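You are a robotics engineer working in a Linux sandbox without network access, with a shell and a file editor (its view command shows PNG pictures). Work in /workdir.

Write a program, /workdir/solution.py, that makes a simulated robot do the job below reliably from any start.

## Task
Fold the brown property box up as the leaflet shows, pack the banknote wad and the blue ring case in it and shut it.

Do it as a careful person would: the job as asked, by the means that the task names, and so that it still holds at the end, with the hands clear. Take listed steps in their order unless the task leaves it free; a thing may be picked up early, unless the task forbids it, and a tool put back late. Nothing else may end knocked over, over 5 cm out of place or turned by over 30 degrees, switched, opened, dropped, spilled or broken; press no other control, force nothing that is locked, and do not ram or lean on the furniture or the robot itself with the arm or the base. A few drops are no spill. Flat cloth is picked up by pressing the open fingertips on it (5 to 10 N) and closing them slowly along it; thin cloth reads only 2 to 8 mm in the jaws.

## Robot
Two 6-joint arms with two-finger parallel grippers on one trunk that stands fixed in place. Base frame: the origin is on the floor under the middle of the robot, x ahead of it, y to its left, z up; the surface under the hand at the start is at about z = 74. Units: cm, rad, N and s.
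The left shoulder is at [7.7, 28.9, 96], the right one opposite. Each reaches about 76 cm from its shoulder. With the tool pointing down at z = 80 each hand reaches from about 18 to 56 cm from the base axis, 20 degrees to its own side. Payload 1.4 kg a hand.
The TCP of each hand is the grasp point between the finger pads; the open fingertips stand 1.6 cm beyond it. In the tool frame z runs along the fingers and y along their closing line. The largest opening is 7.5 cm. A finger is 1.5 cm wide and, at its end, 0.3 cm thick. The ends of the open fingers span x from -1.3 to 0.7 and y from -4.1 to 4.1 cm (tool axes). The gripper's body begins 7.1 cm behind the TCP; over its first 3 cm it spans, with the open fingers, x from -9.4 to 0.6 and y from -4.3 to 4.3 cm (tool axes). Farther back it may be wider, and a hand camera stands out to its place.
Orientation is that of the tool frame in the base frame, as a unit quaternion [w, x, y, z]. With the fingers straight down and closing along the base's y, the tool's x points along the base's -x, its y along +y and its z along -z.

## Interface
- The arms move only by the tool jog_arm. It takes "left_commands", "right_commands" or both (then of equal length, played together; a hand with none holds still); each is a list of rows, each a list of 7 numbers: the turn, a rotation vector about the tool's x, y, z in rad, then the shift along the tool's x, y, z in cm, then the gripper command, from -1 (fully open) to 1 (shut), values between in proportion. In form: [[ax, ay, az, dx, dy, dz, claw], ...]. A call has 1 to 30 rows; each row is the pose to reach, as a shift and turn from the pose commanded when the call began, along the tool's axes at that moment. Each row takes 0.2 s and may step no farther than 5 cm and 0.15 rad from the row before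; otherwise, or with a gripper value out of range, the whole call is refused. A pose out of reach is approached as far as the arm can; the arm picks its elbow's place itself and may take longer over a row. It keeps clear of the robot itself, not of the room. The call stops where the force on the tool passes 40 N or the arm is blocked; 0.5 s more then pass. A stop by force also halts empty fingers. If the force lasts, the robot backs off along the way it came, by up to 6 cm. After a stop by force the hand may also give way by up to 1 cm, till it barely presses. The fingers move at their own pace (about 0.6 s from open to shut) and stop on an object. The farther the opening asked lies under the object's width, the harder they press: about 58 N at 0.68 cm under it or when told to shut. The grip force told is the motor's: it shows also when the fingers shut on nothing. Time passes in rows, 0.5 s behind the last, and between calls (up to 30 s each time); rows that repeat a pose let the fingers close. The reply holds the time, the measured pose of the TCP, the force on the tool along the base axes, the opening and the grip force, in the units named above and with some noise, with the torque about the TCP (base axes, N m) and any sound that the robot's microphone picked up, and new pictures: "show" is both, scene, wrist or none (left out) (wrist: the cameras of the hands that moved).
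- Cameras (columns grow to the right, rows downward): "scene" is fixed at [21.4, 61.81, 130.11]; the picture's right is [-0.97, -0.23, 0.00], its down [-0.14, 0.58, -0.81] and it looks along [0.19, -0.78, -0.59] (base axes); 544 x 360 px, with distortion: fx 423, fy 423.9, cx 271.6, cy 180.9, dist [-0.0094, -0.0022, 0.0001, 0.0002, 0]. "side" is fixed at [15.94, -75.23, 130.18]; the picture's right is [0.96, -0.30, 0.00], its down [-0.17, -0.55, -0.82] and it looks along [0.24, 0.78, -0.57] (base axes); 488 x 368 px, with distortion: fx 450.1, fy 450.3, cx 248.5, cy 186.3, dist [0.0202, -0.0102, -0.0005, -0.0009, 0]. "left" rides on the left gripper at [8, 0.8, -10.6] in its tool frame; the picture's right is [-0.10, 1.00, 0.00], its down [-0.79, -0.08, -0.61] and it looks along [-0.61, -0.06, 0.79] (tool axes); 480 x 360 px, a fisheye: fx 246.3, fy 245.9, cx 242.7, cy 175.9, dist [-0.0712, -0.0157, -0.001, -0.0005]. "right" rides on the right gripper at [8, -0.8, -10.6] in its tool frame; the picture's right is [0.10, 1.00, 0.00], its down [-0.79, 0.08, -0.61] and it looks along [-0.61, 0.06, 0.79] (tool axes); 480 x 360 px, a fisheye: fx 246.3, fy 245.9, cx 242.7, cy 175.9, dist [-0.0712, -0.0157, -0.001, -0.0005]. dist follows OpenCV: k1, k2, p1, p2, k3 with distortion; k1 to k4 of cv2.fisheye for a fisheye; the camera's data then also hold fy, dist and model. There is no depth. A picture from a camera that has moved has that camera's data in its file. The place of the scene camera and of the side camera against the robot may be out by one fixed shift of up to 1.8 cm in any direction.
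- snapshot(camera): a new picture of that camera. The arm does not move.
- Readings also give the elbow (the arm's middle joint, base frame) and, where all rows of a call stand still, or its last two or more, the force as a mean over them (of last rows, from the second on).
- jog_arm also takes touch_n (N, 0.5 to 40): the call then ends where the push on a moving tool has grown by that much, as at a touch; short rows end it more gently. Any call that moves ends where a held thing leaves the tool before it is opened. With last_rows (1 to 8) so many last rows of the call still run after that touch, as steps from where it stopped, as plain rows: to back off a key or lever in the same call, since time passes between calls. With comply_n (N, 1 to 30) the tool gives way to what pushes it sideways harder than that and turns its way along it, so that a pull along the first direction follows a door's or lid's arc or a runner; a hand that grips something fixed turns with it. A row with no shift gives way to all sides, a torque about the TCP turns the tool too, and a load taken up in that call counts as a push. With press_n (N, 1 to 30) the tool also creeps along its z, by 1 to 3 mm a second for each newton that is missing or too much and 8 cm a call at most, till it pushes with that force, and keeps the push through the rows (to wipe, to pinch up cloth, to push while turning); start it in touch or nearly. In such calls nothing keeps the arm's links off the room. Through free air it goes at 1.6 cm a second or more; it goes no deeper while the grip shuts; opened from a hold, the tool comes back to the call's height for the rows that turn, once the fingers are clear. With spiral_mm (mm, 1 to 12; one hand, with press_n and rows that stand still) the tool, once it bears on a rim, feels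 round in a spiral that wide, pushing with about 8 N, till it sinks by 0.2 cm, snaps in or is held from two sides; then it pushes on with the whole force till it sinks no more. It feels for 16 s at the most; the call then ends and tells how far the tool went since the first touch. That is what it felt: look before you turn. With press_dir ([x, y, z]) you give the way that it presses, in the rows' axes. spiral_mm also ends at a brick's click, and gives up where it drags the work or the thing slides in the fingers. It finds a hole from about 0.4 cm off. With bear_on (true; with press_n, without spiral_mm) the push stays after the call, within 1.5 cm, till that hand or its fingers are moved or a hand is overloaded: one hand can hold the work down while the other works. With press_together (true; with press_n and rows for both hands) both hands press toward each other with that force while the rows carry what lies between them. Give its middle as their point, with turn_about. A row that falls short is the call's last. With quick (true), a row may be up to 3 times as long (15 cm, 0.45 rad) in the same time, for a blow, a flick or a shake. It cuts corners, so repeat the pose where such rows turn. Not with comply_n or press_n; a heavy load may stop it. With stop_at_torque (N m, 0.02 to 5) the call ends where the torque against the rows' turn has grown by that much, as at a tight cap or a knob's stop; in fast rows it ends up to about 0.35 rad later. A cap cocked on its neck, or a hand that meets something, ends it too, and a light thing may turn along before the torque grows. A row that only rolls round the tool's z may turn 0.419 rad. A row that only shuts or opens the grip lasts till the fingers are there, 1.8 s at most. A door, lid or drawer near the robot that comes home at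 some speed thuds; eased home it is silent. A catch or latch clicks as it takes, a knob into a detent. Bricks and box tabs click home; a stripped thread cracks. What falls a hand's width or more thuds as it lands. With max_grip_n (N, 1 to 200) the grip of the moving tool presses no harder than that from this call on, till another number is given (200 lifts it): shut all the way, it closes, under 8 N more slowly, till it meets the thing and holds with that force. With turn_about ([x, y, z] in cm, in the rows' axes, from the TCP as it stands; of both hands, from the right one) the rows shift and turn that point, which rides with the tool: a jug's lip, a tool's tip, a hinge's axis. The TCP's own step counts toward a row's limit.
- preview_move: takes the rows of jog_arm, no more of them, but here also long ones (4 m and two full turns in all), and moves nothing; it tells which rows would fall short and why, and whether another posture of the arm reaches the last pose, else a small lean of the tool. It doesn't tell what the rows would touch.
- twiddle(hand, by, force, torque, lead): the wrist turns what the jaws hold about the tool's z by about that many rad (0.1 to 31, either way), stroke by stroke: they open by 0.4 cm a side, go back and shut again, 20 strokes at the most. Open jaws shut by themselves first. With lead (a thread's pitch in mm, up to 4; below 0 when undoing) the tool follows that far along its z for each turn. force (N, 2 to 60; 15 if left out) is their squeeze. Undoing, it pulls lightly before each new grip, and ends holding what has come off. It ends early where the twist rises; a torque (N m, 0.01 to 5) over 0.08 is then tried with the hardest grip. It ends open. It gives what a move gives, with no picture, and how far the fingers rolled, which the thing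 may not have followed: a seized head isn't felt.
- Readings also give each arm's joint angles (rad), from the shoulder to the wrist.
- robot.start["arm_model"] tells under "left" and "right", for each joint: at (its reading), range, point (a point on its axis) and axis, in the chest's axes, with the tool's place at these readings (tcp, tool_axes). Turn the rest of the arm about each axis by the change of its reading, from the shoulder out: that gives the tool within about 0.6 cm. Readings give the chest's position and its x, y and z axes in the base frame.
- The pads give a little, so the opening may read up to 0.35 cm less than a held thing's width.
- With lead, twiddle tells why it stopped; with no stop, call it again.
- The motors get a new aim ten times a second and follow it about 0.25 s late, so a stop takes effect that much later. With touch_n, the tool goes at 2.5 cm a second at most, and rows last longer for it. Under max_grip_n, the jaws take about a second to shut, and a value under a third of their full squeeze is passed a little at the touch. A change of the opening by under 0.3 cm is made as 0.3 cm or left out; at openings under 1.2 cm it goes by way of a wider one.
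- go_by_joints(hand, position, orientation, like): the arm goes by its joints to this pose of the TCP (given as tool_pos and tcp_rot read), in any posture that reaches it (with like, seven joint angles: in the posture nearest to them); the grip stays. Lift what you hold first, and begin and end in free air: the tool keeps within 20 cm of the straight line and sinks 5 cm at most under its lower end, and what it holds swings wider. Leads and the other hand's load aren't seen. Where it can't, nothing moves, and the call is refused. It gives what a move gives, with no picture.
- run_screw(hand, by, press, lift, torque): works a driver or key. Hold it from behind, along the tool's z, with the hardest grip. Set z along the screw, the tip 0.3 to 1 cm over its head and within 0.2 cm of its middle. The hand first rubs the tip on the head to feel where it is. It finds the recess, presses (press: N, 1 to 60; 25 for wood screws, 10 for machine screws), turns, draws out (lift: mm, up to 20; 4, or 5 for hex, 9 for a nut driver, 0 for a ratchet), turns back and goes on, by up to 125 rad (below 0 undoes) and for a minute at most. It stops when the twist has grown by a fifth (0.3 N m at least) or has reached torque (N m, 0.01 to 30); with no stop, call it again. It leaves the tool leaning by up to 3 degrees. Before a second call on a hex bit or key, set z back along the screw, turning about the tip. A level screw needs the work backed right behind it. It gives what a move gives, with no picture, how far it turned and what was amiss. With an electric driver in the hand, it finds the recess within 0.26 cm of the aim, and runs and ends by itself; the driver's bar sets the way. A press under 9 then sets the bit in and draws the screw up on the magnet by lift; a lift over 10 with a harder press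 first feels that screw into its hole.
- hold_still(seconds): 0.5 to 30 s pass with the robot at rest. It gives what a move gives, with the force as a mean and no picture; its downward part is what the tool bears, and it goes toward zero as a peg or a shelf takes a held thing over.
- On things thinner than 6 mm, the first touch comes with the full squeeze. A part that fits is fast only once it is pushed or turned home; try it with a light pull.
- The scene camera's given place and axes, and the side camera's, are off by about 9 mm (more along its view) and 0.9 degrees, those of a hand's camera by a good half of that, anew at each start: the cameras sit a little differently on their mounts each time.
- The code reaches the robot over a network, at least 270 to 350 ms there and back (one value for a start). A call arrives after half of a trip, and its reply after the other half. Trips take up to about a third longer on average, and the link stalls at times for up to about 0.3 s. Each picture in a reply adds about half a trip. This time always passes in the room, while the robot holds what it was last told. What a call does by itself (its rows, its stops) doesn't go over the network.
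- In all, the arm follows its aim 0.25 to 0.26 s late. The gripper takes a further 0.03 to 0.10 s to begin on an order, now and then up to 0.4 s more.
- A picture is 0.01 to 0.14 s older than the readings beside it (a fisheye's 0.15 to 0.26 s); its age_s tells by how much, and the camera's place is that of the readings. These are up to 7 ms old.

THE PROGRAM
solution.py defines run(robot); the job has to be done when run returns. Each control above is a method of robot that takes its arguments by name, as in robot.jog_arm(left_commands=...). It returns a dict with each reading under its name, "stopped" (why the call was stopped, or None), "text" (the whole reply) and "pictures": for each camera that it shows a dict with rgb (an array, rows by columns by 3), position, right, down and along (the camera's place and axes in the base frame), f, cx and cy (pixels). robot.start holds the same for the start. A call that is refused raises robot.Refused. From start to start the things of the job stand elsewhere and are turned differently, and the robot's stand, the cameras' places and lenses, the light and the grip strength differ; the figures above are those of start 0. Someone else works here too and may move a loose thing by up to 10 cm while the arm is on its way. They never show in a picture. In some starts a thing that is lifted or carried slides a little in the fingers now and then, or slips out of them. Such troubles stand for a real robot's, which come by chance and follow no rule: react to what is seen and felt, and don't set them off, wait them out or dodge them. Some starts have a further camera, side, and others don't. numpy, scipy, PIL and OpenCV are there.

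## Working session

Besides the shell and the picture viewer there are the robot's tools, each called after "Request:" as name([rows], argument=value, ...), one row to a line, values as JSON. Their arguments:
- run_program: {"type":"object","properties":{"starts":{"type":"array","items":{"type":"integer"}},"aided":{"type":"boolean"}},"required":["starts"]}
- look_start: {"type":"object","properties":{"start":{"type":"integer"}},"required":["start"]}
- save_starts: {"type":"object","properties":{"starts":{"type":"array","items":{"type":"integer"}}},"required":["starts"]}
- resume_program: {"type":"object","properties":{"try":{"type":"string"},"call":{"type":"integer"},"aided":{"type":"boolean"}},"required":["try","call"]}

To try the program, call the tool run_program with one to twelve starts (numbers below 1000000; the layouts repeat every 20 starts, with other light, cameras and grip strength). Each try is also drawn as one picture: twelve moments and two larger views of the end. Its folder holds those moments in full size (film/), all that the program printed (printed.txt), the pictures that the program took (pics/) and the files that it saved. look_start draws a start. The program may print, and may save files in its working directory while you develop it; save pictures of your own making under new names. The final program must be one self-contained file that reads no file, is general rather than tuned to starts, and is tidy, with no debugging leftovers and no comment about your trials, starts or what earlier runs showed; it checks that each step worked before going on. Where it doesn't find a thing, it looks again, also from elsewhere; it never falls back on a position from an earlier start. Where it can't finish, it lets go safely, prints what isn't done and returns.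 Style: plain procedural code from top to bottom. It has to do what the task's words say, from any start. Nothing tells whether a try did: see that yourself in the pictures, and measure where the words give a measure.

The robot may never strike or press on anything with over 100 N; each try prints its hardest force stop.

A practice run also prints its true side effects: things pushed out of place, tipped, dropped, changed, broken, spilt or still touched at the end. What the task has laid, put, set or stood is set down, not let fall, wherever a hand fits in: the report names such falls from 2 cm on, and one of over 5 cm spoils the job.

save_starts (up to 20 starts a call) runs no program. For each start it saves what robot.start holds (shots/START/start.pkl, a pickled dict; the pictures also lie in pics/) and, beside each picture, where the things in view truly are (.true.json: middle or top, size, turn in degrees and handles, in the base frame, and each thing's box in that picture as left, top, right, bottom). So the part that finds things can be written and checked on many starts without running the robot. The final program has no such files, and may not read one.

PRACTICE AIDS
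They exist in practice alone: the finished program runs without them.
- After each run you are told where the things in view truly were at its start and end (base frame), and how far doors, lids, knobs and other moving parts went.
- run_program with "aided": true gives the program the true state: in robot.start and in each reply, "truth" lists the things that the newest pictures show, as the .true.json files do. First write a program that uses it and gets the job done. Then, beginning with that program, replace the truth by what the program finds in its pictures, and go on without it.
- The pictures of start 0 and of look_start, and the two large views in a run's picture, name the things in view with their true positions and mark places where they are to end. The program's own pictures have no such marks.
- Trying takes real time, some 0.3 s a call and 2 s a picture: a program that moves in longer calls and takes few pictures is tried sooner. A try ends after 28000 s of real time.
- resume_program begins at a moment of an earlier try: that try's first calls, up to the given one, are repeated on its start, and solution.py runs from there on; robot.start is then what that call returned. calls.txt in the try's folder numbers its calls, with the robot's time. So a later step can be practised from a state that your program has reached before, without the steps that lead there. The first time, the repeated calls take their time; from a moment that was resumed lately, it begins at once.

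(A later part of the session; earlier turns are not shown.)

```bash
cd /workdir && cat src/e_main.py src/b_move.py
```

```text
# ---------------------------------------------------------------- the job

def begin(robot):
    start = robot.start
    S.clear()
    S.update(robot=robot, now=start, clicked=set(), cmd={}, want={}, adrift=set(), views=[], places=[], tips={}, bright={},
             items={}, packed={}, studied=False, hold=dict.fromkeys(HANDS),
             arm={h: load_arm(start, h) for h in HANDS}, way={h: np.zeros(6) for h in HANDS},
             torque={h: np.zeros(6) for h in HANDS},
             error={h: np.zeros(12) for h in HANDS}, slip={name: np.zeros(6) for name in start['pictures']},
             fold={name: 0.0 for name in PANELS})
    S['mount'] = {h: inv(read_pose(h)) @ given_pose(start['pictures'][h]) for h in HANDS}
    for h in HANDS:
        S['cmd'][h], S['want'][h] = read_pose(h), waypoint(tool(h), gap_of(h))


def steps_left():
    """What is still to do, in order: words for it, the creases it may move, its function and that one's arguments."""
    fold, walled = S['fold'], all(map(rolled, HANDS))
    front = ('front', 'left front ear', 'right front ear')
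    steps = [('work' not in S, 'find the things', (), lay_out)]
    steps += [(name not in {**S['items'], **S['packed']}, f'find the {name}', (), find_dropped, name) for name in ITEMS]
    steps += [(not walled and not parked(name), f'set the {name} aside', (), park, name) for name in S['items']]
    steps += [(not S['studied'], 'lay the flat box out', (), settle_blank),
              (fold['back'] < 14, 'lift the lid', ('back', 'left wing'), lift_lid, 'left'),
              (fold['back'] < 55, 'fold the back wall up', ('back', 'lid', 'left wing'), raise_back, 'left')]
    steps += [(fold[h + ' wing'] > 14 and len(S['packed']) < len(ITEMS), 'straighten the lid', ('back', h + ' wing'),
               flatten_wing, h) for h in HANDS]
    steps += [(fold['front'] < 20 or fold['floor'] > 10, 'fold the front wall up', ('floor', 'front', 'back'),
               raise_front, 'left')]
    steps += [(fold[f'{h} {wall} ear'] < 68 and fold[h + ' outer'] < 20, f'fold the {wall} ears in',
               front + ('back', 'lid', f'{h} {wall} ear'), fold_ear, h, wall) for wall in ('back', 'front') for h in HANDS]
    steps += [(not rolled(h) or h not in S['clicked'], f'roll the {h} wall in',
               front + ('back', h + ' wing') + side_creases(h), roll_side, h) for h in HANDS[::-1]]
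    steps += [(name not in S['packed'], f'pack the {name}', ('lid', 'left wing', 'right wing'), pack, name) for name in ITEMS]
    steps += [(not is_shut(), 'shut the lid', ('lid', 'tuck', 'left wing', 'right wing'), close_box, 'left')]
    return [step[1:] for step in steps if step[0]]


def clear_hands(keep=False):
    """Lets go, but for a sound hold on the front wall that is to be kept, and takes the free hands out of the way.
    Gives those hands."""
    free = [h for h in HANDS if not (keep and S['hold'][h] == 'front' and CARD / 3 < gap_of(h) < 3 * CARD)]
    for h in free:
        if not S['hold'][h] and cdist([S['want'][h][0]], obstacles()).min() < 5:
            let_go(h)
    for h in free:
        release(h)
    for h in free:
        travel(h, home(h))
    return free


def recover(creases, keep):
    """After a step that failed, clears the hands and sees how the box stands."""
    if 'work' in S:
        free = clear_hands(keep)
        if S['studied']:
            see_box(free, {name: (S['fold'][name], UNKNOWN) for name in creases}, 2.0)


def work():
    """Takes step after step, until all are done or have failed too often."""
    failures, unsure = [], None
    while steps_left():
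        words, creases, step, *arguments = steps_left()[0]
        if checkpoint(step, arguments, unsure): break  # dev
        try:
            if unsure is None:
                step(*arguments)
            else:
                recover(unsure, keep=failures.count(words) % 2)
            unsure = None
        except (Failed, S['robot'].Refused) as trouble:
            print(f'Trying to {words}: {trouble}.'); note(where())
            failures.append(words)
            unsure = creases
            if failures.count(words) > 4 or len(failures) > 12:
                return


def run(robot):
    begin(robot)
    try:
        work()
    finally:
        left = dict.fromkeys(step[0] for step in steps_left())
        print('Not done: ' + ', '.join(left) + '.' if left else 'The box is folded, packed and shut.')
        for _ in range(3 if 'work' in S else 0):
            try:
                clear_hands()
                break
            except (Failed, robot.Refused) as trouble:
                print(f'Trying to clear the hands: {trouble}.')


# ---------------------------------------------------------------- motion

# Per joint: how far the motor and the link behind it give (rad per N m), and the lag from friction, sag and play (rad).
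GIVE = 1 / np.array([80.0, 75.0, 80.0, 10.0, 11.0, 10.0])
FLEX = 1 / np.array([800.0, 800.0, 800.0, 110.0, 110.0, 110.0])
DRAG = np.array([4.0, 12.0, 8.0, 6.0, 8.0, 6.5]) / 1000
SAG = np.array([-0.5, 1.0, -4.5, 1.3, -1.3, -0.5]) / 1000
PLAY = np.array([2.5, 0, 0, 0, 0, 0]) / 1000
DETOURS = [(0, 0, 0), (0, 0, 5), (0, 7, 3), (-4, 3, 8), (0, 15, 6), (0, 8, 15)]


def read_pose(h):
    w, x, y, z = S['now'][h + '_tcp_rot']
    return frame(Rotation.from_quat([x, y, z, w]).as_matrix(), S['now'][h + '_tool_pos'])


def joints(h):
    """The joint angles as read, less the play and the flexing that the motors do not see."""
    return np.array(S['now'][h + '_joint angles'])[LIVE] - PLAY * S['way'][h] - FLEX * S['torque'][h]


def stand(h, error):
    """An arm's error is 6 joint offsets in degrees and a nudge of its foot; this is the nudge."""
    foot = S['arm'][h]['point'][0]
    return frame(p=foot) @ nudge(error[6:]) @ frame(p=-foot)


def true_pose(h, q, error=None):
    error = (error or S['error'])[h]
    return stand(h, error) @ fk(h, q + np.radians(error[:6]))


def tool(h):
    return true_pose(h, joints(h))


def tip(h):
    """Where the point between the fingertips is, in the box frame."""
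    return apply(inv(S['box']) @ tool(h), [0, 0, TIP])


def gap_of(h):
    return S['now'][h + '_finger_gap']


def aim(z, x):
    """The orientation with the fingers along z and the camera toward x."""
    z = unit(z)
    x = unit(np.asarray(x, float) - z * (z @ np.asarray(x, float)))
    return np.column_stack([x, np.cross(z, x), z])


def at(p, R, gap=0.0, push=(0, 0, 0), base=None):
    """A waypoint: fingertip point, orientation, opening and push (N), given in the box frame or in base."""
    B = S['box'] if base is None else base
    return apply(B, p), B[:3, :3] @ R, float(gap), B[:3, :3] @ np.asarray(push, float)


def tcp(point):
    p, R = point[:2]
    return frame(R, p - TIP * R[:, 2])


def waypoint(T, gap):
    return apply(T, [0, 0, TIP]), T[:3, :3], gap, np.zeros(3)


def posture(h, point, q=None):
    """The joint readings at a waypoint, and the least distance to a joint's end (negative: out of reach)."""
    q, reached = ik(h, inv(stand(h, S['error'][h])) @ tcp(point), q)
    q = q - np.radians(S['error'][h][:6])
    low, high = S['arm'][h]['range'].T
    return q, np.minimum(q - low, high - q).min() if reached else -1.0


def reaches(h, point, room=0.04):
    return posture(h, point)[1] > room


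def mix(a, b, s):
    return (a[0] + s * (b[0] - a[0]), a[1] @ rot(s * rotvec(a[1].T @ b[1])),
            a[2] + s * (b[2] - a[2]), a[3] + s * (b[3] - a[3]))


def commands(h, path):
    """The poses to command so that the soft, rubbing joints follow the path and push as it asks."""
    q, _ = posture(h, S['want'][h], joints(h))
    limits = S['arm'][h]['range']
    way = S['way'][h]
    plan = []
    for point in path:
        before, (q, room) = q, posture(h, point, q)
        if room < -0.1:
            raise Failed(f'the {h} hand cannot reach {np.round(point[0])}')
        way = np.clip(way + (q - before) / 0.002, -1, 1)
        torque = chain(h, q)[1].T @ np.r_[point[3], np.cross(TIP * point[1][:, 2], point[3])] / 100
        order = q + way * (DRAG + PLAY) + SAG + torque * (GIVE + FLEX)
        plan.append((fk(h, np.clip(order, limits[:, 0] + 0.01, limits[:, 1] - 0.01)), point[2], way, torque))
    return plan


def split_rows(plans):
    """Puts rows in between wherever one would be longer than the robot allows."""
    rows = {h: [] for h in plans}
    here = dict(S['cmd'])
    for row in zip(*plans.values()):
        moves = [inv(here[h]) @ order[0] for h, order in zip(plans, row)]
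        parts = 1 + int(max(max(np.linalg.norm(D[:3, 3]) / 4.8, np.linalg.norm(rotvec(D[:3, :3])) / 0.14) for D in moves))
        for h, order in zip(plans, row):
            rows[h] += [(between(here[h], order[0], (i + 1) / parts),) + order[1:] for i in range(parts)]
            here[h] = order[0]
    return rows


def send(plans, **options):
    """Plays the rows in one call. Gives the robot's reply."""
    for h, plan in plans.items():
        moves = [(inv(S['cmd'][h]) @ T, gap) for T, gap, _, _ in plan]
        options[h + '_commands'] = [np.r_[rotvec(D[:3, :3]), D[:3, 3], np.clip(1 - 2 * gap / OPEN, -1, 1)].tolist()
                                    for D, gap in moves]
    S['now'] = S['robot'].jog_arm(**options)
    for h, plan in plans.items():
        S['cmd'][h], _, S['way'][h], S['torque'][h] = plan[-1]
    return S['now']['text']


def after_stop(plans, moving):
    """Card that springs out of the fingers or jolts the holding hand stops both hands.
    Gives the rows by which they take up their work again, or None if it was anything else."""
    S['cmd'], S['adrift'] = {h: read_pose(h) for h in HANDS}, set(HANDS)
    stop = re.search(r'row (\d+) \((\w+) hand', S['now']['text'])
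    slipped = 'left the tool' in S['now']['text']
    dropped = [h for h in moving if slipped and S['hold'][h] in ITEMS]
    S['hold'].update(dict.fromkeys(dropped))
    if dropped or not stop or (stop[2] in moving and not slipped):
        return None
    done = int(stop[1]) - 1
    count = len(next(iter(plans.values()))) - done
    return {h: plans[h][done:] if h in plans else commands(h, [S['want'][h]]) * count for h in HANDS}


def after_shortfall(plans, began):
    """A row that would bring an arm too close to the robot is the call's last, and is played only in part.
    Gives the rows that lie beyond that place, or None if the hand is left far from its goal."""
    short = re.search(r'(\w+) hand out of reach.*?\(row (\d+).*?short by ([\d.]+) cm', S['now']['text'])
    if not short:
        return None
    h, row = short[1], int(short[2])
    S['cmd'].update({k: plan[row - 1][0] for k, plan in plans.items()})
    before = plans[h][row - 2][0] if row > 1 else began[h]
    S['cmd'][h] = between(S['cmd'][h], before, min(1, float(short[3]) / (apart(S['cmd'][h], before) + 0.01)))
    S['adrift'].add(h)
    if len(plans[h]) > row + 2 or apart(S['cmd'][h], plans[h][-1][0]) < 1.5:
        return {k: plan[row + 2:] for k, plan in plans.items()}
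    return None


def play(paths, **options):
    """Moves the hands along paths of equal length."""
    plans = {h: commands(h, path) for h, path in paths.items()}
    S['want'].update({h: path[-1] for h, path in paths.items()})
    stops = 0
    while any(plans.values()):
        plans, began = split_rows(plans), dict(S['cmd'])
        text = send({h: plan[:30] for h, plan in plans.items()}, **options)
        options = {}
        if 'click' in text:
            S['clicked'] |= set(paths)
        stopped = S['now']['stopped']
        if not stopped and 'out of reach' not in text:
            plans = {h: plan[30:] for h, plan in plans.items()}
            continue
        plans = after_stop(plans, paths) if stopped else after_shortfall(plans, began)
        stops += 1
        if plans is None or stops > 3:
            for h in HANDS if stopped else paths:
                S['want'][h] = waypoint(tool(h), S['want'][h][2])
            raise Failed('it slipped from the fingers' if 'left the tool' in text else 'a move was cut short')


def go(ways, step=1.0, rest=1, **options):
    """Walks each hand through its waypoints, in straight lines and in step with the other."""
    paths = {h: [] for h in ways}
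    here = {h: S['want'][h] for h in ways}
    for points in zip(*ways.values()):
        goal = dict(zip(ways, points))
        rows = 1
        for h in ways:
            a, b = here[h], goal[h]
            rows = max(rows, np.linalg.norm(b[0] - a[0]) / step, abs(b[2] - a[2]) / (2 * step),
                       np.linalg.norm(rotvec(a[1].T @ b[1])) / min(0.1, 0.15 * step) + np.linalg.norm(b[3] - a[3]) / 4)
        rows = int(np.ceil(rows))
        for h in ways:
            paths[h] += [mix(here[h], goal[h], (i + 1) / rows) for i in range(rows)]
        here = goal
    return play({h: paths[h] + [here[h]] * rest for h in ways}, **options)


def swing(ways, rest=1, **options):
    """Takes each hand through free air to its waypoints, turning the joints evenly."""
    paths = {}
    for h, points in ways.items():
        paths[h] = []
        q, _ = posture(h, S['want'][h], joints(h))
        for point in points:
            goal, room = posture(h, point)
            if room < -0.1:
                raise Failed(f'the {h} hand cannot reach {np.round(point[0])}')
            poses = [fk(h, q + s * (goal - q)) for s in np.linspace(0, 1, 7)]
            rate = max(max(apart(a, b) / 3.2, np.linalg.norm(rotvec(a[:3, :3].T @ b[:3, :3])) / 0.1)
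                       for a, b in zip(poses, poses[1:]))
            for s in np.linspace(0, 1, int(6 * rate) + 2)[1:]:
                paths[h].append(waypoint(true_pose(h, q + s * (goal - q)), point[2]))
            q = goal
    count = max(map(len, paths.values())) + rest
    return play({h: path + path[-1:] * (count - len(path)) for h, path in paths.items()}, **options)


def home(h):
    return at([29, SIDE[h] * 31, TABLE + 15], aim(-EZ, [-0.7, SIDE[h], 0]), OPEN, base=np.eye(4))


def felt(h):
    """The force (N, box frame) with which the fingertips push, from how far the joints lag their orders."""
    read = np.array(S['now'][h + '_joint angles'])[LIVE]
    lag = ik(h, S['cmd'][h], read)[0] - ik(h, read_pose(h), read)[0] - SAG - S['way'][h] * DRAG
    T, J, _ = chain(h, read)
    arms = (J[:3] + np.cross(J[3:].T, TIP * T[:3, 2]).T).T / 100
    return S['box'][:3, :3].T @ np.linalg.lstsq(arms * (GIVE / DRAG)[:, None], lag / DRAG, rcond=None)[0]


def clearances(h, q, gap, things, other):
    """How far the hand and arm keep from the other arm, the robot's plate, the table and each cloud of points."""
    centres, radii = balls(h, q)
    T, pieces = true_pose(h, q), np.array(hand_pieces(h, gap))
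    wrist = apply(stand(h, S['error'][h]), centres[9:])
    return np.array([(cdist(centres, other[0]) - radii[:, None] - other[1]).min(),
                     (off_block(centres, *SHELF) - radii).min(),
                     min(apply(T, pieces)[..., 2].min(), (wrist[:, 2] - radii[9:]).min()) - TABLE]
                    + [min(off_hand(h, gap, apply(inv(T), cloud)).min(), (cdist(cloud, wrist) - radii[9:]).min())
                       for cloud in things])


def in_the_way(h):
    """Clouds of points on a hand, the box and its surroundings, and balls round that hand's arm."""
    return [apply(tool(h), hand_points(h, gap_of(h))), obstacles(), surroundings()], balls(h, joints(h))


def roomy(h, point):
    """Whether a hand reaches a waypoint and is clear there of the robot and the things round the box."""
    q, room = posture(h, point)
    return room > 0.04 and clearances(h, q, point[2], *in_the_way(OTHER[h]))[[0, 1, 3, 5]].min() > 1.5


def travel(h, goal, rest=0):
    """Takes a hand through free air to a waypoint, round the other arm and the things on the table."""
    here, (things, other) = S['want'][h], in_the_way(OTHER[h])
    ends = [clearances(h, posture(h, point)[0], point[2], things, other) for point in (here, goal)]
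    need = np.minimum(np.minimum(*ends), 2.0) - 0.3
    routes = []
    for first, second in sorted(product(DETOURS, repeat=2), key=lambda pair: np.linalg.norm(pair, axis=1).sum()):
        route = [(p + np.multiply(shift, [1, SIDE[h], 1]), R, gap, np.zeros(3))
                 for (p, R, gap, _), shift in ((here, first), (goal, second)) if any(shift)] + [goal]
        if all(reaches(h, point, 0) for point in route[:-1]):
            stops = [np.r_[posture(h, point)[0], point[2]] for point in [here] + route]
            spare = min((clearances(h, q, b[6], things, other) - need).min()
                        for a, b in zip(stops, stops[1:])
                        for q in np.linspace(a[:6], b[:6], 3 + int(np.abs(b - a)[:6].max() / 0.1)))
            routes.append((spare, route))
            if spare >= 0:
                break
    spare, route = max(routes, key=lambda option: option[0])
    if spare < 0: note('tight route', h, spare, need)
    if spare < -1.5:
        raise Failed(f'the {h} hand has no clear way')
    swing({h: route}, rest=rest)
    if h in S['adrift']:
        x, y, z, w = Rotation.from_matrix(S['cmd'][h][:3, :3]).as_quat().tolist()
        S['now'] = S['robot'].go_by_joints(hand=h, position=S['cmd'][h][:3, 3].tolist(), orientation=[w, x, y, z],
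                                           like=list(S['now'][h + '_joint angles']))
        S['adrift'].remove(h)
```

```bash
cd /workdir && ls runs | tail -14; for d in runs/079_start*; do echo == $d; grep -E "f shut|f out|f in|seated|Trying" $d/out.txt | cut -c1-150 | head -40; done 2>/dev/null | head -150
```

```text
077_start0
078_start0
079_start300
079_start302
079_start303
079_start307
079_start308
079_start309
079_start310
079_start311
079_start313
079_start315
079_start316
079_start319
== runs/079_start300
[287] f shut box [37.8, 0.3, 74.1] y0 t0 back=84.2 RBE=90 RFE=90 RI=102 RT=78 | r tip [-1.4  -8.53  1.32] err [ 0.09 -0.63  0.22] gap 0.91
[288] f out RI=109 RO=89.6 RT=66 | r tip [-1.33 -8.14  1.32] err [ 0.15 -0.14  0.22] gap 1.01
[290] f in 0 box [37.8, 0.2, 74.1] y0 t0 RI=100 RO=90.4 RT=80.5 | r tip [-1.26 -8.35  1.31] err [0.23 0.   0.21] gap 0.56
[291] f in -7 RI=94.7 RT=85.9 | r tip [-1.27 -8.49  1.28] err [ 0.21 -0.09  0.18] gap 0.7
[292] f in -14 box [37.9, 0.3, 74.1] y0 t0 RI=83.9 RT=96.7 | r tip [-1.29 -8.67  1.27] err [ 0.2  -0.17  0.17] gap 1.08
[292] seated -14 
[321] f shut box [37.9, 0.0, 74.1] y-1 t0 LBE=90 LFE=90 LI=108 LT=71.9 | l tip [-1.25  8.16  1.32] err [0.23 0.26 0.22] gap 0.91
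[322] f out box [37.9, 0.0, 74.2] y0 t1 LI=101 LO=89.5 LT=77.9 | l tip [-1.31  7.84  1.18] err [ 0.17 -0.16  0.08] gap 1.01
[324] f in 0 box [37.9, 0.2, 74.1] y0 t0 LI=87.7 LT=93 | l tip [-1.11  8.13  1.24] err [ 0.37 -0.22  0.14] gap 0.56
[324] seated 0 
== runs/079_start302
[293] f shut box [37.9, -0.8, 74.1] y1 t0 RBE=90.1 RFE=90 RI=108 RT=71.9 | r tip [-1.37 -8.24  1.44] err [ 0.12 -0.34  0.34] gap 0.96
[294] f out box [37.9, -0.8, 74.2] y0 t1 RI=111 RT=65.9 | r tip [-1.37 -8.    1.35] err [0.11 0.   0.25] gap 0.89
[296] f in 0 box [37.9, -0.8, 74.1] y0 t0 RI=103 RT=77.4 | r tip [-1.21 -8.1   1.29] err [0.27 0.25 0.19] gap 0.56
[297] f in -7 RI=98.3 RT=82.2 | r tip [-1.33 -8.17  1.23] err [0.15 0.23 0.13] gap 0.68
[298] f in -14 box [37.9, -0.8, 74.1] y1 t0 RI=85.6 RT=95.1 | r tip [-1.27 -8.34  1.26] err [0.21 0.16 0.16] gap 1.11
[298] seated -14 
[327] f shut LBE=90 LFE=90 LI=108 LT=71.9 | l tip [-1.14  8.08  1.32] err [0.35 0.18 0.22] gap 0.92
[328] f out box [37.7, -1.3, 74.2] y1 t1 back=88.9 front=88.9 LI=104 LO=89.6 LT=74.6 | l tip [-1.27  7.66  1.27] err [ 0.21 -0.34  0.17] gap 1.06
[330] f in 0 box [37.7, -1.1, 74.1] y1 t0 LI=90.1 LT=90.5 | l tip [-1.13  8.1   1.2 ] err [ 0.35 -0.25  0.1 ] gap 0.56
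[330] seated 0 
== runs/079_start303
[299] f shut RFE=90 RI=105 RT=75.6 | r tip [-1.38 -8.57  1.15] err [ 0.11 -0.67  0.05] gap 0.94
[300] f out box [37.7, 0.0, 74.1] y0 t1 RI=112 RT=63.8 | r tip [-1.31 -8.26  1.22] err [ 0.17 -0.26  0.12] gap 0.98
[302] f in 0 box [37.7, -0.1, 74.1] y0 t0 RI=103 RT=77.5 | r tip [-1.26 -8.48  1.13] err [ 0.22 -0.13  0.03] gap 0.56
[303] f in -7 RI=97.8 RT=82.8 | r tip [-1.28 -8.61  1.11] err [ 0.21 -0.21  0.01] gap 0.73
[304] f in -14 box [37.8, -0.1, 74.1] y0 t0 RI=87 RT=93.6 | r tip [-1.38 -8.76  1.09] err [ 0.1  -0.26 -0.01] gap 1.15
[304] seated -14 
[335] f shut LFE=89.6 | l tip [-1.42  8.8   1.11] err [0.07 0.9  0.01] gap 0.53
[336] f out LFE=91.5 | l tip [-1.35  8.37  1.11] err [0.13 0.37 0.01] gap 0.45
[338] f in 0 LFE=90.3 | l tip [-1.22  8.56  1.14] err [0.27 0.21 0.04] gap 0.1
[339] f in -7 front=90.4 | l tip [-1.31  8.76  1.07] err [ 0.17  0.36 -0.03] gap 0.28
[340] f in -14 box [37.7, 0.1, 74.1] y-1 t0 LFE=84 | l tip [-1.2   9.13  1.04] err [ 0.28  0.63 -0.06] gap 0.59
[341] f in -19 LFE=80.4 | l tip [-1.24  9.41  1.12] err [0.24 0.76 0.02] gap 0.91
[341] seated -19 
[342] f shut LFE=88.9 | l tip [-1.29  8.51  1.06] err [ 0.2   0.61 -0.04] gap 0.42
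[343] f out LFE=90.8 | l tip [-1.21  8.25  1.1 ] err [0.28 0.25 0.  ] gap 0.49
[345] f in 0 box [37.7, 0.2, 74.1] y-1 t0 LFE=89.6 | l tip [-1.1   8.57  1.11] err [0.38 0.22 0.01] gap 0.1
[346] f in -7 box [37.8, 0.1, 74.1] y-1 t0 LFE=88.7 | l tip [-1.1   8.65  1.06] err [ 0.38  0.25 -0.04] gap 0.24
[347] f in -14 box [37.8, 0.0, 74.1] y-2 t0 LFE=83.1 | l tip [-1.    9.03  1.16] err [0.48 0.53 0.06] gap 0.59
[348] f in -19 LFE=80.2 | l tip [-1.03  9.32  1.15] err [0.45 0.67 0.05] gap 0.84
[348] seated -19 
[349] f shut LFE=88.5 | l tip [-1.18  8.46  1.06] err [ 0.3   0.56 -0.04] gap 0.49
[350] f out LFE=90 | l tip [-1.12  8.21  1.09] err [ 0.37  0.21 -0.01] gap 0.49
[352] f in 0 box [37.8, 0.0, 74.1] y-1 t0 LFE=88.7 | l tip [-0.99  8.5   1.15] err [0.5  0.15 0.05] gap 0.1
[353] f in -7 LFE=87.8 | l tip [-1.    8.64  1.14] err [0.48 0.24 0.04] gap 0.24
[354] f in -14 box [37.9, -0.1, 74.1] y-2 t0 LFE=82.7 | l tip [-1.03  9.02  1.13] err [0.45 0.52 0.03] gap 0.59
[355] f in -19 LFE=79.7 | l tip [-1.09  9.31  1.15] err [0.4  0.66 0.05] gap 0.84
[355] seated -19 
Trying to roll the left wall in: the left wall did not click home.
[389] f shut box [37.7, -0.1, 74.1] y-1 t0 LBE=90 LFE=90 LI=108 LT=72 | l tip [-1.42  8.5   1.35] err [0.07 0.6  0.25] gap 0.94
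[390] f out box [37.7, -0.1, 74.1] y-2 t1 LI=99.2 LO=89.5 LT=79.9 | l tip [-1.27  8.09  1.23] err [0.21 0.09 0.13] gap 0.98
[392] f in 0 box [37.8, 0.0, 74.1] y-1 t0 LI=87 LT=93.6 | l tip [-1.14  8.34  1.23] err [ 0.34 -0.01  0.13] gap 0.56
[392] seated 0 
== runs/079_start307
[303] f shut RBE=90.1 RI=108 RO=90.5 RT=72.1 | r tip [-1.34 -8.21  1.35] err [ 0.15 -0.31  0.25] gap 0.94
[304] f out RI=106 RO=89.5 RT=69.2 | r tip [-1.36 -7.83  1.26] err [0.12 0.17 0.16] gap 1.03
[306] f in 0 box [41.9, -0.8, 74.1] y0 t0 RI=102 RT=78.5 | r tip [-1.22 -8.23  1.19] err [0.26 0.12 0.09] gap 0.55
[307] f in -7 RI=99.1 RO=90.5 RT=81.5 | r tip [-1.38 -8.19  1.17] err [0.11 0.21 0.07] gap 0.65
[308] f in -14 box [41.9, -0.7, 74.1] y0 t0 RI=90 RT=90.7 | r tip [-1.4  -8.31  1.15] err [0.09 0.19 0.05] gap 1.02
[308] seated -14 
[337] f shut box [41.9, -1.0, 74.1] y-1 t0 LI=99.4 LT=81.1 | l tip [-1.25  8.16  1.29] err [0.24 0.26 0.19] gap 0.89
[338] f out LBE=89.4 LFE=89.4 LI=101 LO=89.5 LT=77.6 | l tip [-1.19  7.71  1.33] err [ 0.29 -0.29  0.23] gap 1.08
[340] f in 0 box [41.9, -0.9, 74.1] y0 t0 LI=86.7 LT=93.9 | l tip [-1.14  8.01  1.15] err [ 0.34 -0.34  0.05] gap 0.56
[340] seated 0 
== runs/079_start308
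[310] f shut box [40.7, -1.3, 74.1] y1 t0 back=83.6 RBE=90.1 RFE=90 RI=108 RT=72.5 | r tip [-1.37 -8.4   1.31] err [ 0.12 -0.5   0.21] gap 0.9
[311] f out box [40.8, -1.4, 74.2] y0 t1 RI=106 RT=69.5 | r tip [-1.36 -8.02  1.32] err [ 0.13 -0.02  0.22] gap 1.01
[313] f in 0 box [40.8, -1.5, 74.1] y0 t0 RI=101 RT=79.4 | r tip [-1.35 -8.2   1.15] err [0.14 0.15 0.05] gap 0.58
[314] f in -7 box [40.8, -1.4, 74.1] y0 t0 RI=97.4 RT=83.2 | r tip [-1.41 -8.37  1.11] err [0.07 0.03 0.01] gap 0.68
[315] f in -14 box [40.8, -1.4, 74.1] y1 t0 RI=87.8 RT=92.9 | r tip [-1.42 -8.49  1.09] err [ 0.06  0.01 -0.01] gap 1.08
[315] seated -14 
[344] f shut box [40.7, -1.6, 74.1] y0 t0 LBE=90 LI=108 LT=71.8 | l tip [-1.34  8.27  1.47] err [0.14 0.37 0.37] gap 0.86
[345] f out box [40.7, -1.6, 74.1] y1 t0 LFE=89.4 LO=89.6 LT=65.7 | l tip [-1.32  7.91  1.49] err [ 0.16 -0.09  0.39] gap 1.04
[347] f in 0 box [40.7, -1.5, 74.1] y1 t0 LI=99.4 LT=81.1 | l tip [-1.16  8.16  1.45] err [ 0.32 -0.19  0.35] gap 0.58
[348] f in -7 LI=94.6 LO=90.5 LT=86 | l tip [-1.24  8.25  1.41] err [ 0.24 -0.15  0.31] gap 0.68
[349] f in -14 box [40.7, -1.6, 74.1] y1 t0 LI=83.7 LT=96.9 | l tip [-1.32  8.4   1.38] err [ 0.16 -0.1   0.28] gap 1.08
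[349] seated -14 
Trying to roll the left wall in: a move was cut short.
== runs/079_start309
[323] f shut box [37.3, -0.5, 74.1] y0 t0 RBE=90.1 RI=108 RO=90.5 RT=71.9 | r tip [-1.35 -8.31  1.37] err [ 0.13 -0.41  0.27] gap 0.9
[324] f out box [37.3, -0.6, 74.1] y0 t0 RI=103 RO=89.4 | r tip [-1.4  -7.92  1.28] err [0.08 0.08 0.18] gap 1.01
[326] f in 0 RT=76.6 | r tip [-1.26 -8.2   1.22] err [0.22 0.15 0.12] gap 0.55
[327] f in -7 RI=99.8 RO=90.5 RT=80.8 | r tip [-1.32 -8.24  1.2 ] err [0.16 0.16 0.1 ] gap 0.67
[328] f in -14 box [37.4, -0.6, 74.1] y0 t0 RI=88 RT=92.7 | r tip [-1.35 -8.41  1.28] err [0.14 0.09 0.18] gap 1.07
[328] seated -14 
[357] f shut box [37.3, -0.8, 74.1] y-1 t0 LBE=90 LI=107 LT=73.7 | l tip [-1.32  8.22  1.26] err [0.16 0.32 0.16] gap 0.88
[358] f out LFE=89.4 LO=89.5 LT=68.6 | l tip [-1.25  7.89  1.27] err [ 0.23 -0.11  0.17] gap 1.05
[360] f in 0 box [37.3, -0.6, 74.1] y-1 t0 LI=102 LT=78.6 | l tip [-1.12  8.1   1.3 ] err [ 0.36 -0.25  0.2 ] gap 0.55
[361] f in -7 box [37.3, -0.7, 74.1] y-1 t0 LI=97.2 LO=90.5 LT=83.4 | l tip [-1.19  8.26  1.25] err [ 0.29 -0.14  0.15] gap 0.69
[362] f in -14 box [37.4, -0.7, 74.1] y-1 t0 LI=85.9 LT=94.8 | l tip [-1.22  8.35  1.27] err [ 0.26 -0.15  0.17] gap 1.09
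[362] seated -14 
== runs/079_start310
[310] f shut back=83.6 RFE=90 RI=106 RO=90.5 RT=74.8 | r tip [-1.31 -8.29  1.31] err [ 0.17 -0.39  0.21] gap 0.9
[311] f out RI=109 RO=89.6 RT=65.8 | r tip [-1.32 -7.86  1.33] err [0.16 0.14 0.23] gap 1.05
[313] f in 0 box [37.7, -0.6, 74.1] y0 t0 RI=101 RT=79.9 | r tip [-1.13 -8.28  1.28] err [0.35 0.07 0.18] gap 0.56
[314] f in -7 RI=96.4 RO=90.5 RT=84.2 | r tip [-1.24 -8.32  1.28] err [0.25 0.08 0.18] gap 0.71
[315] f in -14 box [37.8, -0.5, 74.1] y0 t0 RI=86.7 RT=94 | r tip [-1.19 -8.43  1.28] err [0.29 0.07 0.18] gap 1.08
[315] seated -14 
[344] f shut box [37.8, -0.7, 74.1] y0 t0 LBE=90 LFE=90 LI=103 LT=77.2 | l tip [-1.28  8.4   1.27] err [0.21 0.5  0.17] gap 0.9
[345] f out box [37.9, -0.6, 74.2] y0 t1 LI=105 LO=89.6 LT=73.5 | l tip [-1.22  8.13  1.34] err [0.26 0.13 0.24] gap 0.99
[347] f in 0 box [37.9, -0.5, 74.1] y0 t0 LI=93 LT=87.6 | l tip [-1.15  8.3   1.22] err [ 0.34 -0.05  0.12] gap 0.56
[348] f in -7 LI=88.3 LO=90.5 LT=92.3 | l tip [-1.29  8.39  1.19] err [ 0.2  -0.01  0.09] gap 0.71
[348] seated -7 
== runs/079_start311
[299] f shut box [37.4, 0.0, 74.1] y0 t0 RBE=90 RFE=89.9 RI=109 RT=71 | r tip [-1.25 -8.24  1.37] err [ 0.24 -0.34  0.27] gap 0.89
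[300] f out box [37.5, 0.0, 74.1] y0 t0 RI=117 RT=57.4 | r tip [-1.25 -7.83  1.41] err [0.23 0.17 0.31] gap 1.04
[302] f in 0 box [37.4, -0.1, 74.1] y0 t0 RI=107 RT=73 | r tip [-1.21 -8.06  1.35] err [0.28 0.29 0.25] gap 0.55
[303] f in -7 back=84.1 RI=103 RT=77.8 | r tip [-1.21 -8.14  1.34] err [0.27 0.26 0.24] gap 0.67
[304] f in -14 box [37.5, 0.0, 74.1] y0 t0 RI=89.7 RT=90.9 | r tip [-1.16 -8.24  1.33] err [0.33 0.26 0.23] gap 1.07
[304] seated -14 
[333] f shut LBE=90 LFE=90 LI=109 LT=71.3 | l tip [-1.35  8.27  1.42] err [0.14 0.37 0.32] gap 0.93
[334] f out box [37.4, -0.1, 74.2] y1 t1 LI=102 LO=89.5 LT=76.6 | l tip [-1.35  7.97  1.31] err [ 0.13 -0.03  0.21] gap 1.0
[336] f in 0 box [37.4, 0.0, 74.1] y0 t0 LI=89.5 LT=91.1 | l tip [-1.35  8.06  1.21] err [ 0.13 -0.29  0.11] gap 0.55
[336] seated 0 
== runs/079_start313
[305] f shut back=84.3 RBE=90 RFE=90 RI=107 RT=73.2 | r tip [-1.38 -8.24  1.27] err [ 0.11 -0.34  0.17] gap 0.86
[306] f out RI=108 RT=66.5 | r tip [-1.29 -7.84  1.3 ] err [0.2  0.16 0.2 ] gap 1.07
[308] f in 0 box [38.1, -0.7, 74.1] y1 t0 RI=99.6 RT=81 | r tip [-1.17 -8.12  1.3 ] err [0.31 0.23 0.2 ] gap 0.57
[309] f in -7 RI=95.2 RT=85.4 | r tip [-1.24 -8.18  1.27] err [0.25 0.22 0.17] gap 0.68
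[310] f in -14 box [38.2, -0.6, 74.1] y1 t0 RI=85 RT=95.6 | r tip [-1.17 -8.3   1.22] err [0.31 0.2  0.12] gap 1.04
[310] seated -14 
[339] f shut LBE=90 LFE=90 LI=108 LT=72.1 | l tip [-1.23  8.38  1.27] err [0.25 0.48 0.17] gap 0.96
[340] f out box [38.1, -0.7, 74.1] y0 t1 LI=101 LO=89.5 LT=78.4 | l tip [-1.2   8.    1.18] err [ 0.28 -0.    0.08] gap 1.04
[342] f in 0 box [38.1, -0.5, 74.1] y1 t0 LI=87.9 LT=92.8 | l tip [-1.23  8.19  1.08] err [ 0.25 -0.16 -0.02] gap 0.55
[342] seated 0 
== runs/079_start315
[320] f shut back=82.1 RBE=90.1 RFE=90 RI=109 RT=71.6 | r tip [-1.31 -8.24  1.38] err [ 0.18 -0.34  0.28] gap 0.9
[321] f out RI=110 RO=89.6 RT=65.6 | r tip [-1.34 -7.89  1.28] err [0.15 0.11 0.18] gap 0.99
[323] f in 0 RI=102 RT=78 | r tip [-1.21 -8.18  1.26] err [0.27 0.17 0.16] gap 0.57
[324] f in -7 RI=98.2 RO=90.6 RT=82.3 | r tip [-1.3  -8.28  1.25] err [0.18 0.12 0.15] gap 0.69
[325] f in -14 RI=91.8 RT=88.8 | r tip [-1.33 -8.4   1.25] err [0.15 0.1  0.15] gap 1.08
[325] seated -14 
[354] f shut box [38.0, -0.3, 74.1] y-1 t0 LBE=90 LFE=90 LI=108 LT=72.1 | l tip [-1.41  8.4   1.2 ] err [0.07 0.5  0.1 ] gap 0.99
[355] f out LI=101 LO=89.5 LT=77.9 | l tip [-1.36  8.08  1.19] err [0.13 0.08 0.09] gap 0.99
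[357] f in 0 box [38.0, -0.2, 74.1] y-1 t0 LI=90.4 LT=90.2 | l tip [-1.36  8.22  1.06] err [ 0.12 -0.13 -0.04] gap 0.57
[357] seated 0 
== runs/079_start316
[315] f shut RFE=89.9 RI=108 RT=72.4 | r tip [-1.4  -8.4   1.32] err [ 0.09 -0.5   0.22] gap 0.9
[316] f out box [42.0, -0.9, 74.1] y-1 t0 RBE=89.4 RI=110 RT=66.1 | r tip [-1.39 -8.12  1.29] err [ 0.1  -0.12  0.19] gap 0.96
[318] f in 0 box [42.0, -1.0, 74.1] y-1 t0 RI=101 RT=79.2 | r tip [-1.33 -8.32  1.28] err [0.16 0.03 0.18] gap 0.56
[319] f in -7 RI=97.4 RT=83.2 | r tip [-1.24 -8.38  1.35] err [0.24 0.02 0.25] gap 0.68
[320] f in -14 box [42.1, -0.9, 74.1] y0 t0 RI=86.1 RT=94.5 | r tip [-1.24 -8.59  1.27] err [ 0.25 -0.09  0.17] gap 1.06
[320] seated -14 
[349] f shut LBE=90 LFE=90 LI=108 LT=71.9 | l tip [-1.25  8.15  1.44] err [0.24 0.25 0.34] gap 0.9
[350] f out LI=99.1 LO=89.5 LT=80 | l tip [-1.24  7.73  1.35] err [ 0.25 -0.27  0.25] gap 1.0
[352] f in 0 box [42.0, -1.1, 74.1] y-1 t0 LI=86.5 LT=94.1 | l tip [-1.17  8.08  1.3 ] err [ 0.32 -0.27  0.2 ] gap 0.56
[352] seated 0 
== runs/079_start319
```

```bash
cd /workdir && cat tr.py; cat src/z_dbg.py | sed -n 1,170p
```

```text
# tr.py run from to : per call tips in the true box frame, and folds
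import sys
from dev import *
import glob
run=sorted(glob.glob(f'/workdir/runs/{sys.argv[1]}*'))[-1]
L=pickle.load(open(run+'/log.pkl','rb'))
cks=sorted((pickle.load(open(f,'rb')) for f in glob.glob(run+'/ck_*.pkl')),key=lambda c:c[0])
c0=cks[0][0];a,b=int(sys.argv[2]),int(sys.argv[3]);hs=[h for h in HANDS if len(sys.argv)<5 or h[0] in sys.argv[4]]
S.update([c for c in cks if c[0]<=a][-1][1]);old={}
for i,e in enumerate(L):
    n=c0+i+1
    if 'S' in e: S.update(pickle.loads(e['S']))
    if a<=n<=b and e['call']!='snapshot':
        S['now']=e;T={t['name']:t for t in e.get('truth') or []}
        f={''.join(w[0] for w in k[19:].split()).upper():t['now'] for k,t in T.items() if 'moves' in t}
        bx=T.get('brown property box',{})
        print(n,*[f"{h[0]} {tip(h)} g{gap_of(h)} F{np.array(e[h+'_force'])}" for h in hs],bx.get('centre'),bx.get('yaw'),bx.get('tilt'),{k:v for k,v in f.items() if abs(v-old.get(k,0))>.5})
        old.update(f)
import sys, pickle, io, builtins, base64, zlib, traceback, time
np.set_printoptions(precision=2, suppress=True, linewidth=220)
OUT = io.StringIO()
LOG = []
SHORT = {'front wall': 'front', 'back wall': 'back', 'lid': 'lid', 'tuck flap': 'tuck'}
for _s in HANDS:
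    for _n, _k in (('outer wall', 'outer'), ('wall top', 'top'), ('inner wall', 'inner'), ('front ear', 'front ear'), ('back ear', 'back ear'), ('lid wing', 'wing')):
        SHORT[_s + ' ' + _n] = _s + ' ' + _k
TRUTH = {}
OLD = {}
CALL0 = [0]
SHOWN = {}
DONE = []
STOP = False
INJECT = []


def print(*a, **k):
    builtins.print(*a, **k, file=OUT)


def note(*a):
    print(f'[{CALL0[0] + len(LOG)}]', *[round(float(x), 2) if isinstance(x, (float, np.floating)) else x for x in a])


def true_fold():
    f = {SHORT[n[19:]]: t for n, t in TRUTH.items() if 'moves' in t}
    out = {k: t['now'] for k, t in f.items()}
    for k, t in f.items():
        if k.endswith('ear') and k.split()[1] not in out and TRUTH.get('brown property box', {}).get('tilt', 9) < 2:
            a = np.array(t['axis']) * SIDE[k.split()[0]]
            out[k.split()[1]] = round(float(np.degrees(np.arctan2(abs(a[2]), np.sign(a[0]) * np.hypot(*a[:2])))), 1)
    return out


def abbr(k):
    return ''.join(w[0] for w in k.split()).upper() if ' ' in k else k


def rep(tag='', *hands):
    b = TRUTH.get('brown property box')
    s = tag
    if b:
        where = f" box {b['centre']} y{b['yaw'] + 90:.0f} t{b['tilt']} "
        s += (where if where != SHOWN.get('box') else ' ') + ' '.join(f'{abbr(k)}={v:.3g}' for k, v in sorted(true_fold().items()) if abs(v - SHOWN.get(k, 0)) > 0.8)
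        SHOWN.update({k: v for k, v in true_fold().items() if abs(v - SHOWN.get(k, 0)) > 0.8}, box=where)
    for h in hands:
        s += f" | {h[0]} tip {tip(h)} err {tip(h) - apply(inv(S['box']), S['want'][h][0])} gap {gap_of(h)}"
    if s.strip() != 'see': note(s)


class Spy:
    def __init__(self, robot):
        self.robot, self.start, self.Refused = robot, robot.start, robot.Refused

    def __getattr__(self, name):
        def call(**k):
            r = getattr(self.robot, name)(**k)
            if r.get('truth'):
                if name != 'snapshot': OLD.update(TRUTH); TRUTH.clear()
                TRUTH.update({t['name']: t for t in r['truth']})
            e = dict({a: b for a, b in r.items() if a != 'pictures'}, call=name, pics=list(r.get('pictures') or {}))
            if e['pics']:
                e['S'] = pickle.dumps({a: ({x: y for x, y in b.items() if x not in ('pictures', 'truth')} if a == 'now' else b) for a, b in S.items() if a not in ('robot', 'bright', 'views', 'heard')})
            LOG.append(e)
            if name != 'snapshot':
                extra = [l for l in r['text'].split('\n') if not l.startswith(('t:', 'left_', 'right_', 'chest', 'stops so far', 'left joints', 'right joints'))]
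                if extra: note('>>', extra)
            return r
        return call


def checkpoint(step, args, unsure):
    name = '_'.join([step.__name__] + [a[0] for a in args]) if unsure is None else 'recover'
    rep('== before ' + name)
    if name == LAST or (unsure is not None and STOP): DONE.append(1)
    st = {a: b for a, b in S.items() if a not in ('robot', 'heard')}
    st['now'] = {a: b for a, b in S['now'].items() if a != 'pictures'}
    if S['studied']: st['bright'] = {}
    SHOWN[name] = SHOWN.get(name, 0) + 1
    pickle.dump((CALL0[0] + len(LOG), st), open(f'ck_{name}{SHOWN[name] if SHOWN[name] > 1 else ""}.pkl', 'wb'))
    return bool(DONE)


def run(robot, real_run=run, real_begin=begin):
    global begin
    spy = Spy(robot)
    TRUTH.update({t['name']: t for t in robot.start.get('truth') or []})
    t0 = time.process_time()
    if RESUME:
        CALL0[0], st = pickle.loads(zlib.decompress(base64.b64decode(RESUME)))
        st.setdefault('clicked', {h for h in HANDS if st['fold'][h + ' inner'] > 70})
        begin = lambda robot: S.update(st, robot=spy)
    try:
        real_run(spy)
    except Exception:
        print(where(), repr(sys.exc_info()[1]))
    finally:
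        rep(f'END cpu {time.process_time() - t0:.0f}')
        pickle.dump(LOG, open('log.pkl', 'wb'))
        open('out.txt', 'w').write(OUT.getvalue())


def true_box():
    b = TRUTH.get('brown property box')
    if b and b['tilt'] > 10:
        return np.r_[TRUTH['brown property box back wall']['pivot'][:2] - DEEP * S['box'][:2, 0], place_of(S['box'])[2] - S['gauge'][2]]
    A, B = ([np.zeros(2)], [b['centre'][:2]]) if b else ([], [])
    for n, p in (('left outer wall', (0, WIDE)), ('right outer wall', (0, -WIDE)), ('front wall', (-DEEP, 0)), ('back wall', (DEEP, 0))):
        if 'brown property box ' + n in TRUTH:
            A.append(p); B.append(TRUTH['brown property box ' + n]['pivot'][:2])
    A, B = np.array(A) @ [1, 1j], np.array(B) @ [1, 1j]
    a = np.degrees(np.angle(np.vdot(A - A.mean(), B - B.mean())))
    if b: a = np.clip(a, b['yaw'] + 89.5, b['yaw'] + 90.5) if len(A) > 2 else b['yaw'] + 90
    c = B.mean() - np.exp(1j * np.radians(a)) * A.mean()
    return np.array([c.real, c.imag, a])


def item_error(name, place):
    t = TRUTH.get({WAD: WAD, CASE: 'blue ring case'}[name])
    m = 180 if name == WAD else 90
    return t and np.r_[place[:2] - t['centre'][:2], (place[2] - t['yaw'] + m / 2) % m - m / 2]


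def judge(views, guess, doubt, state, spread, share):
    names = list(PANELS)
    shown = ' '.join(f'{abbr(n)}={state[3 + i]:.0f}~{spread[3 + i]:.0f}' for i, n in enumerate(names) if doubt[3 + i] > 4)
    true = None
    if 'brown property box' in TRUTH:
        S.setdefault('gauge', place_of(S['box']) - true_box())
        fold = {**true_fold(), 'floor': TRUTH['brown property box']['tilt']}
        true = np.r_[true_box() + S['gauge'], [fold.get(n, np.nan) for n in names]]
        e = np.nan_to_num(state - true)
        shown += f' err {e[:3]} ' + ' '.join(f'{abbr(n)}{e[3 + i]:+.0f}' for i, n in enumerate(names) if abs(e[3 + i]) > 6)
    LOG[-1]['fit'] = dict(guess=guess, doubt=doubt.copy(), state=state, true=true, count=len(views), by=sys._getframe(2).f_code.co_name)
    if true is not None and (np.hypot(*e[:2]) > 1 or abs(e[2]) > 4 or np.abs(e[3:][doubt[3:] > 4]).max(initial=0) > 14):
        shown += ' WRONG'
    note(f'see q{share:.2f}', shown)
    return state, share


def where():
    return ' < '.join(f'{f.name}:{f.lineno}' for f in traceback.extract_tb(sys.exc_info()[2])[:0:-1])


def true_item(name):
    t = TRUTH.get({WAD: WAD, CASE: 'blue ring case'}[name])
    return t and (place_of(inv(on_table(*true_box())) @ on_table(*t['centre'][:2], t['yaw'])), t['centre'][2], t.get('tilt'))


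def inject(tag, h):
    if tag in INJECT:
        INJECT.remove(tag)
        note('INJECT', tag)
        if tag != 'over': raise Failed('injected')
        name, S['hold'][h] = S['hold'][h], None
        go({h: [at(*wanted(h)[:2], 6.5)]}, rest=3)
        go({h: [at(*wanted(h)[:2], 0)]}, rest=5)
        S['hold'][h] = name
        note('fell', true_item(name))
```

```bash
cd /workdir && export OMP_NUM_THREADS=1 OPENBLAS_NUM_THREADS=1; python3 tr.py 079_start303 306 326 2>&1 | cut -c1-260
```

```text
306 l [-4.83  3.55  2.61] g0.14 F[-1.6  1.9 16.2] r [-5.15 -9.59 14.61] g7.46 F[ 3.3 -0.3 -0.6] [37.8, -0.1, 74.1] -90.0 0 {'LFE': 91.9, 'FW': 89.4, 'LBE': 93.1, 'LOW': 0.9, 'BW': 87.9, 'RWT': 90.5, 'RLW': 1.4, 'L': 0.6, 'RFE': 89.4}
307 l [-4.83  3.55  2.61] g0.14 F[-1.3  1.7 15.9] r [-5.18 -9.57 14.62] g7.46 F[ 2.6 -0.8 -0.8] [37.8, -0.1, 74.1] -90.0 0 {}
312 l [-4.72  3.77  2.54] g0.14 F[-1.3  2.6 17.9] r [-4.65 -4.3   7.55] g4.48 F[-5.2 -2.6  1. ] [37.8, -0.1, 74.1] -90.0 0 {'RIW': 88.7, 'ROW': 89.4, 'RBE': 89.4}
313 l [-4.73  3.77  2.54] g0.14 F[-1.   2.4 15.2] r [-4.78 -4.16  2.48] g0.14 F[-0.3 -1.7  3.1] [37.8, -0.1, 74.1] -90.0 0 {}
314 l [-5.04  8.67  7.59] g2.94 F[-1.1 -1.6 -2.5] r [-4.78 -4.16  2.48] g0.14 F[-1.  -0.6  1.9] [37.8, -0.1, 74.1] -90.0 0 {}
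315 l [-5.04  8.67  7.59] g2.94 F[-0.4 -1.3 -2.4] r [-4.95 -4.41  2.19] g0.17 F[3.5 0.6 9.2] [37.9, -0.1, 74.2] -91.0 1 {}
316 l [-4.99  9.56 14.87] g7.49 F[ 3.2 -1.2 -0.2] r [-4.95 -4.41  2.19] g0.14 F[ 3.   0.6 10.3] [37.9, -0.1, 74.2] -91.0 1 {}
317 l [-4.89  9.55 14.94] g7.49 F[ 1.2  0.  -1.3] r [-4.95 -4.41  2.19] g0.17 F[ 3.3  0.7 10.4] [37.9, -0.1, 74.2] -91.0 1 {}
322 l [-0.07 21.66  1.3 ] g0.0 F[-3.7 -2.6  3.5] r [-4.76 -3.88  2.66] g0.17 F[ 2.9  1.4 10.4] [37.9, -0.1, 74.2] -91.0 1 {}
323 l [-0.11 21.65  1.29] g0.0 F[-1.8 -1.7  2.2] r [-5.02 -4.59  2.83] g0.17 F[-1.2 -0.1  3.4] [37.5, -0.9, 74.1] -91.0 0 {'LOW': 0.0}
324 l [ 0.01 16.23  2.2 ] g0.0 F[ 1.5  1.2 -2.7] r [-4.99 -4.62  2.83] g0.17 F[ 0.  -0.1  2.6] [37.5, -0.9, 74.1] -91.0 0 {}
325 l [ 0.01 16.23  2.2 ] g0.0 F[ 0.6  1.  -2.5] r [-4.9  -3.72  2.51] g0.17 F[-0.8 -0.4 10.2] [37.7, 0.3, 74.1] -91.0 0 {'LOW': 0.9}
326 l [-1.66  8.98  5.25] g5.28 F[-1.   2.2  3.8] r [-4.9  -3.72  2.51] g0.17 F[-1.1 -0.7 13.1] [37.7, 0.3, 74.1] -91.0 0 {}
```

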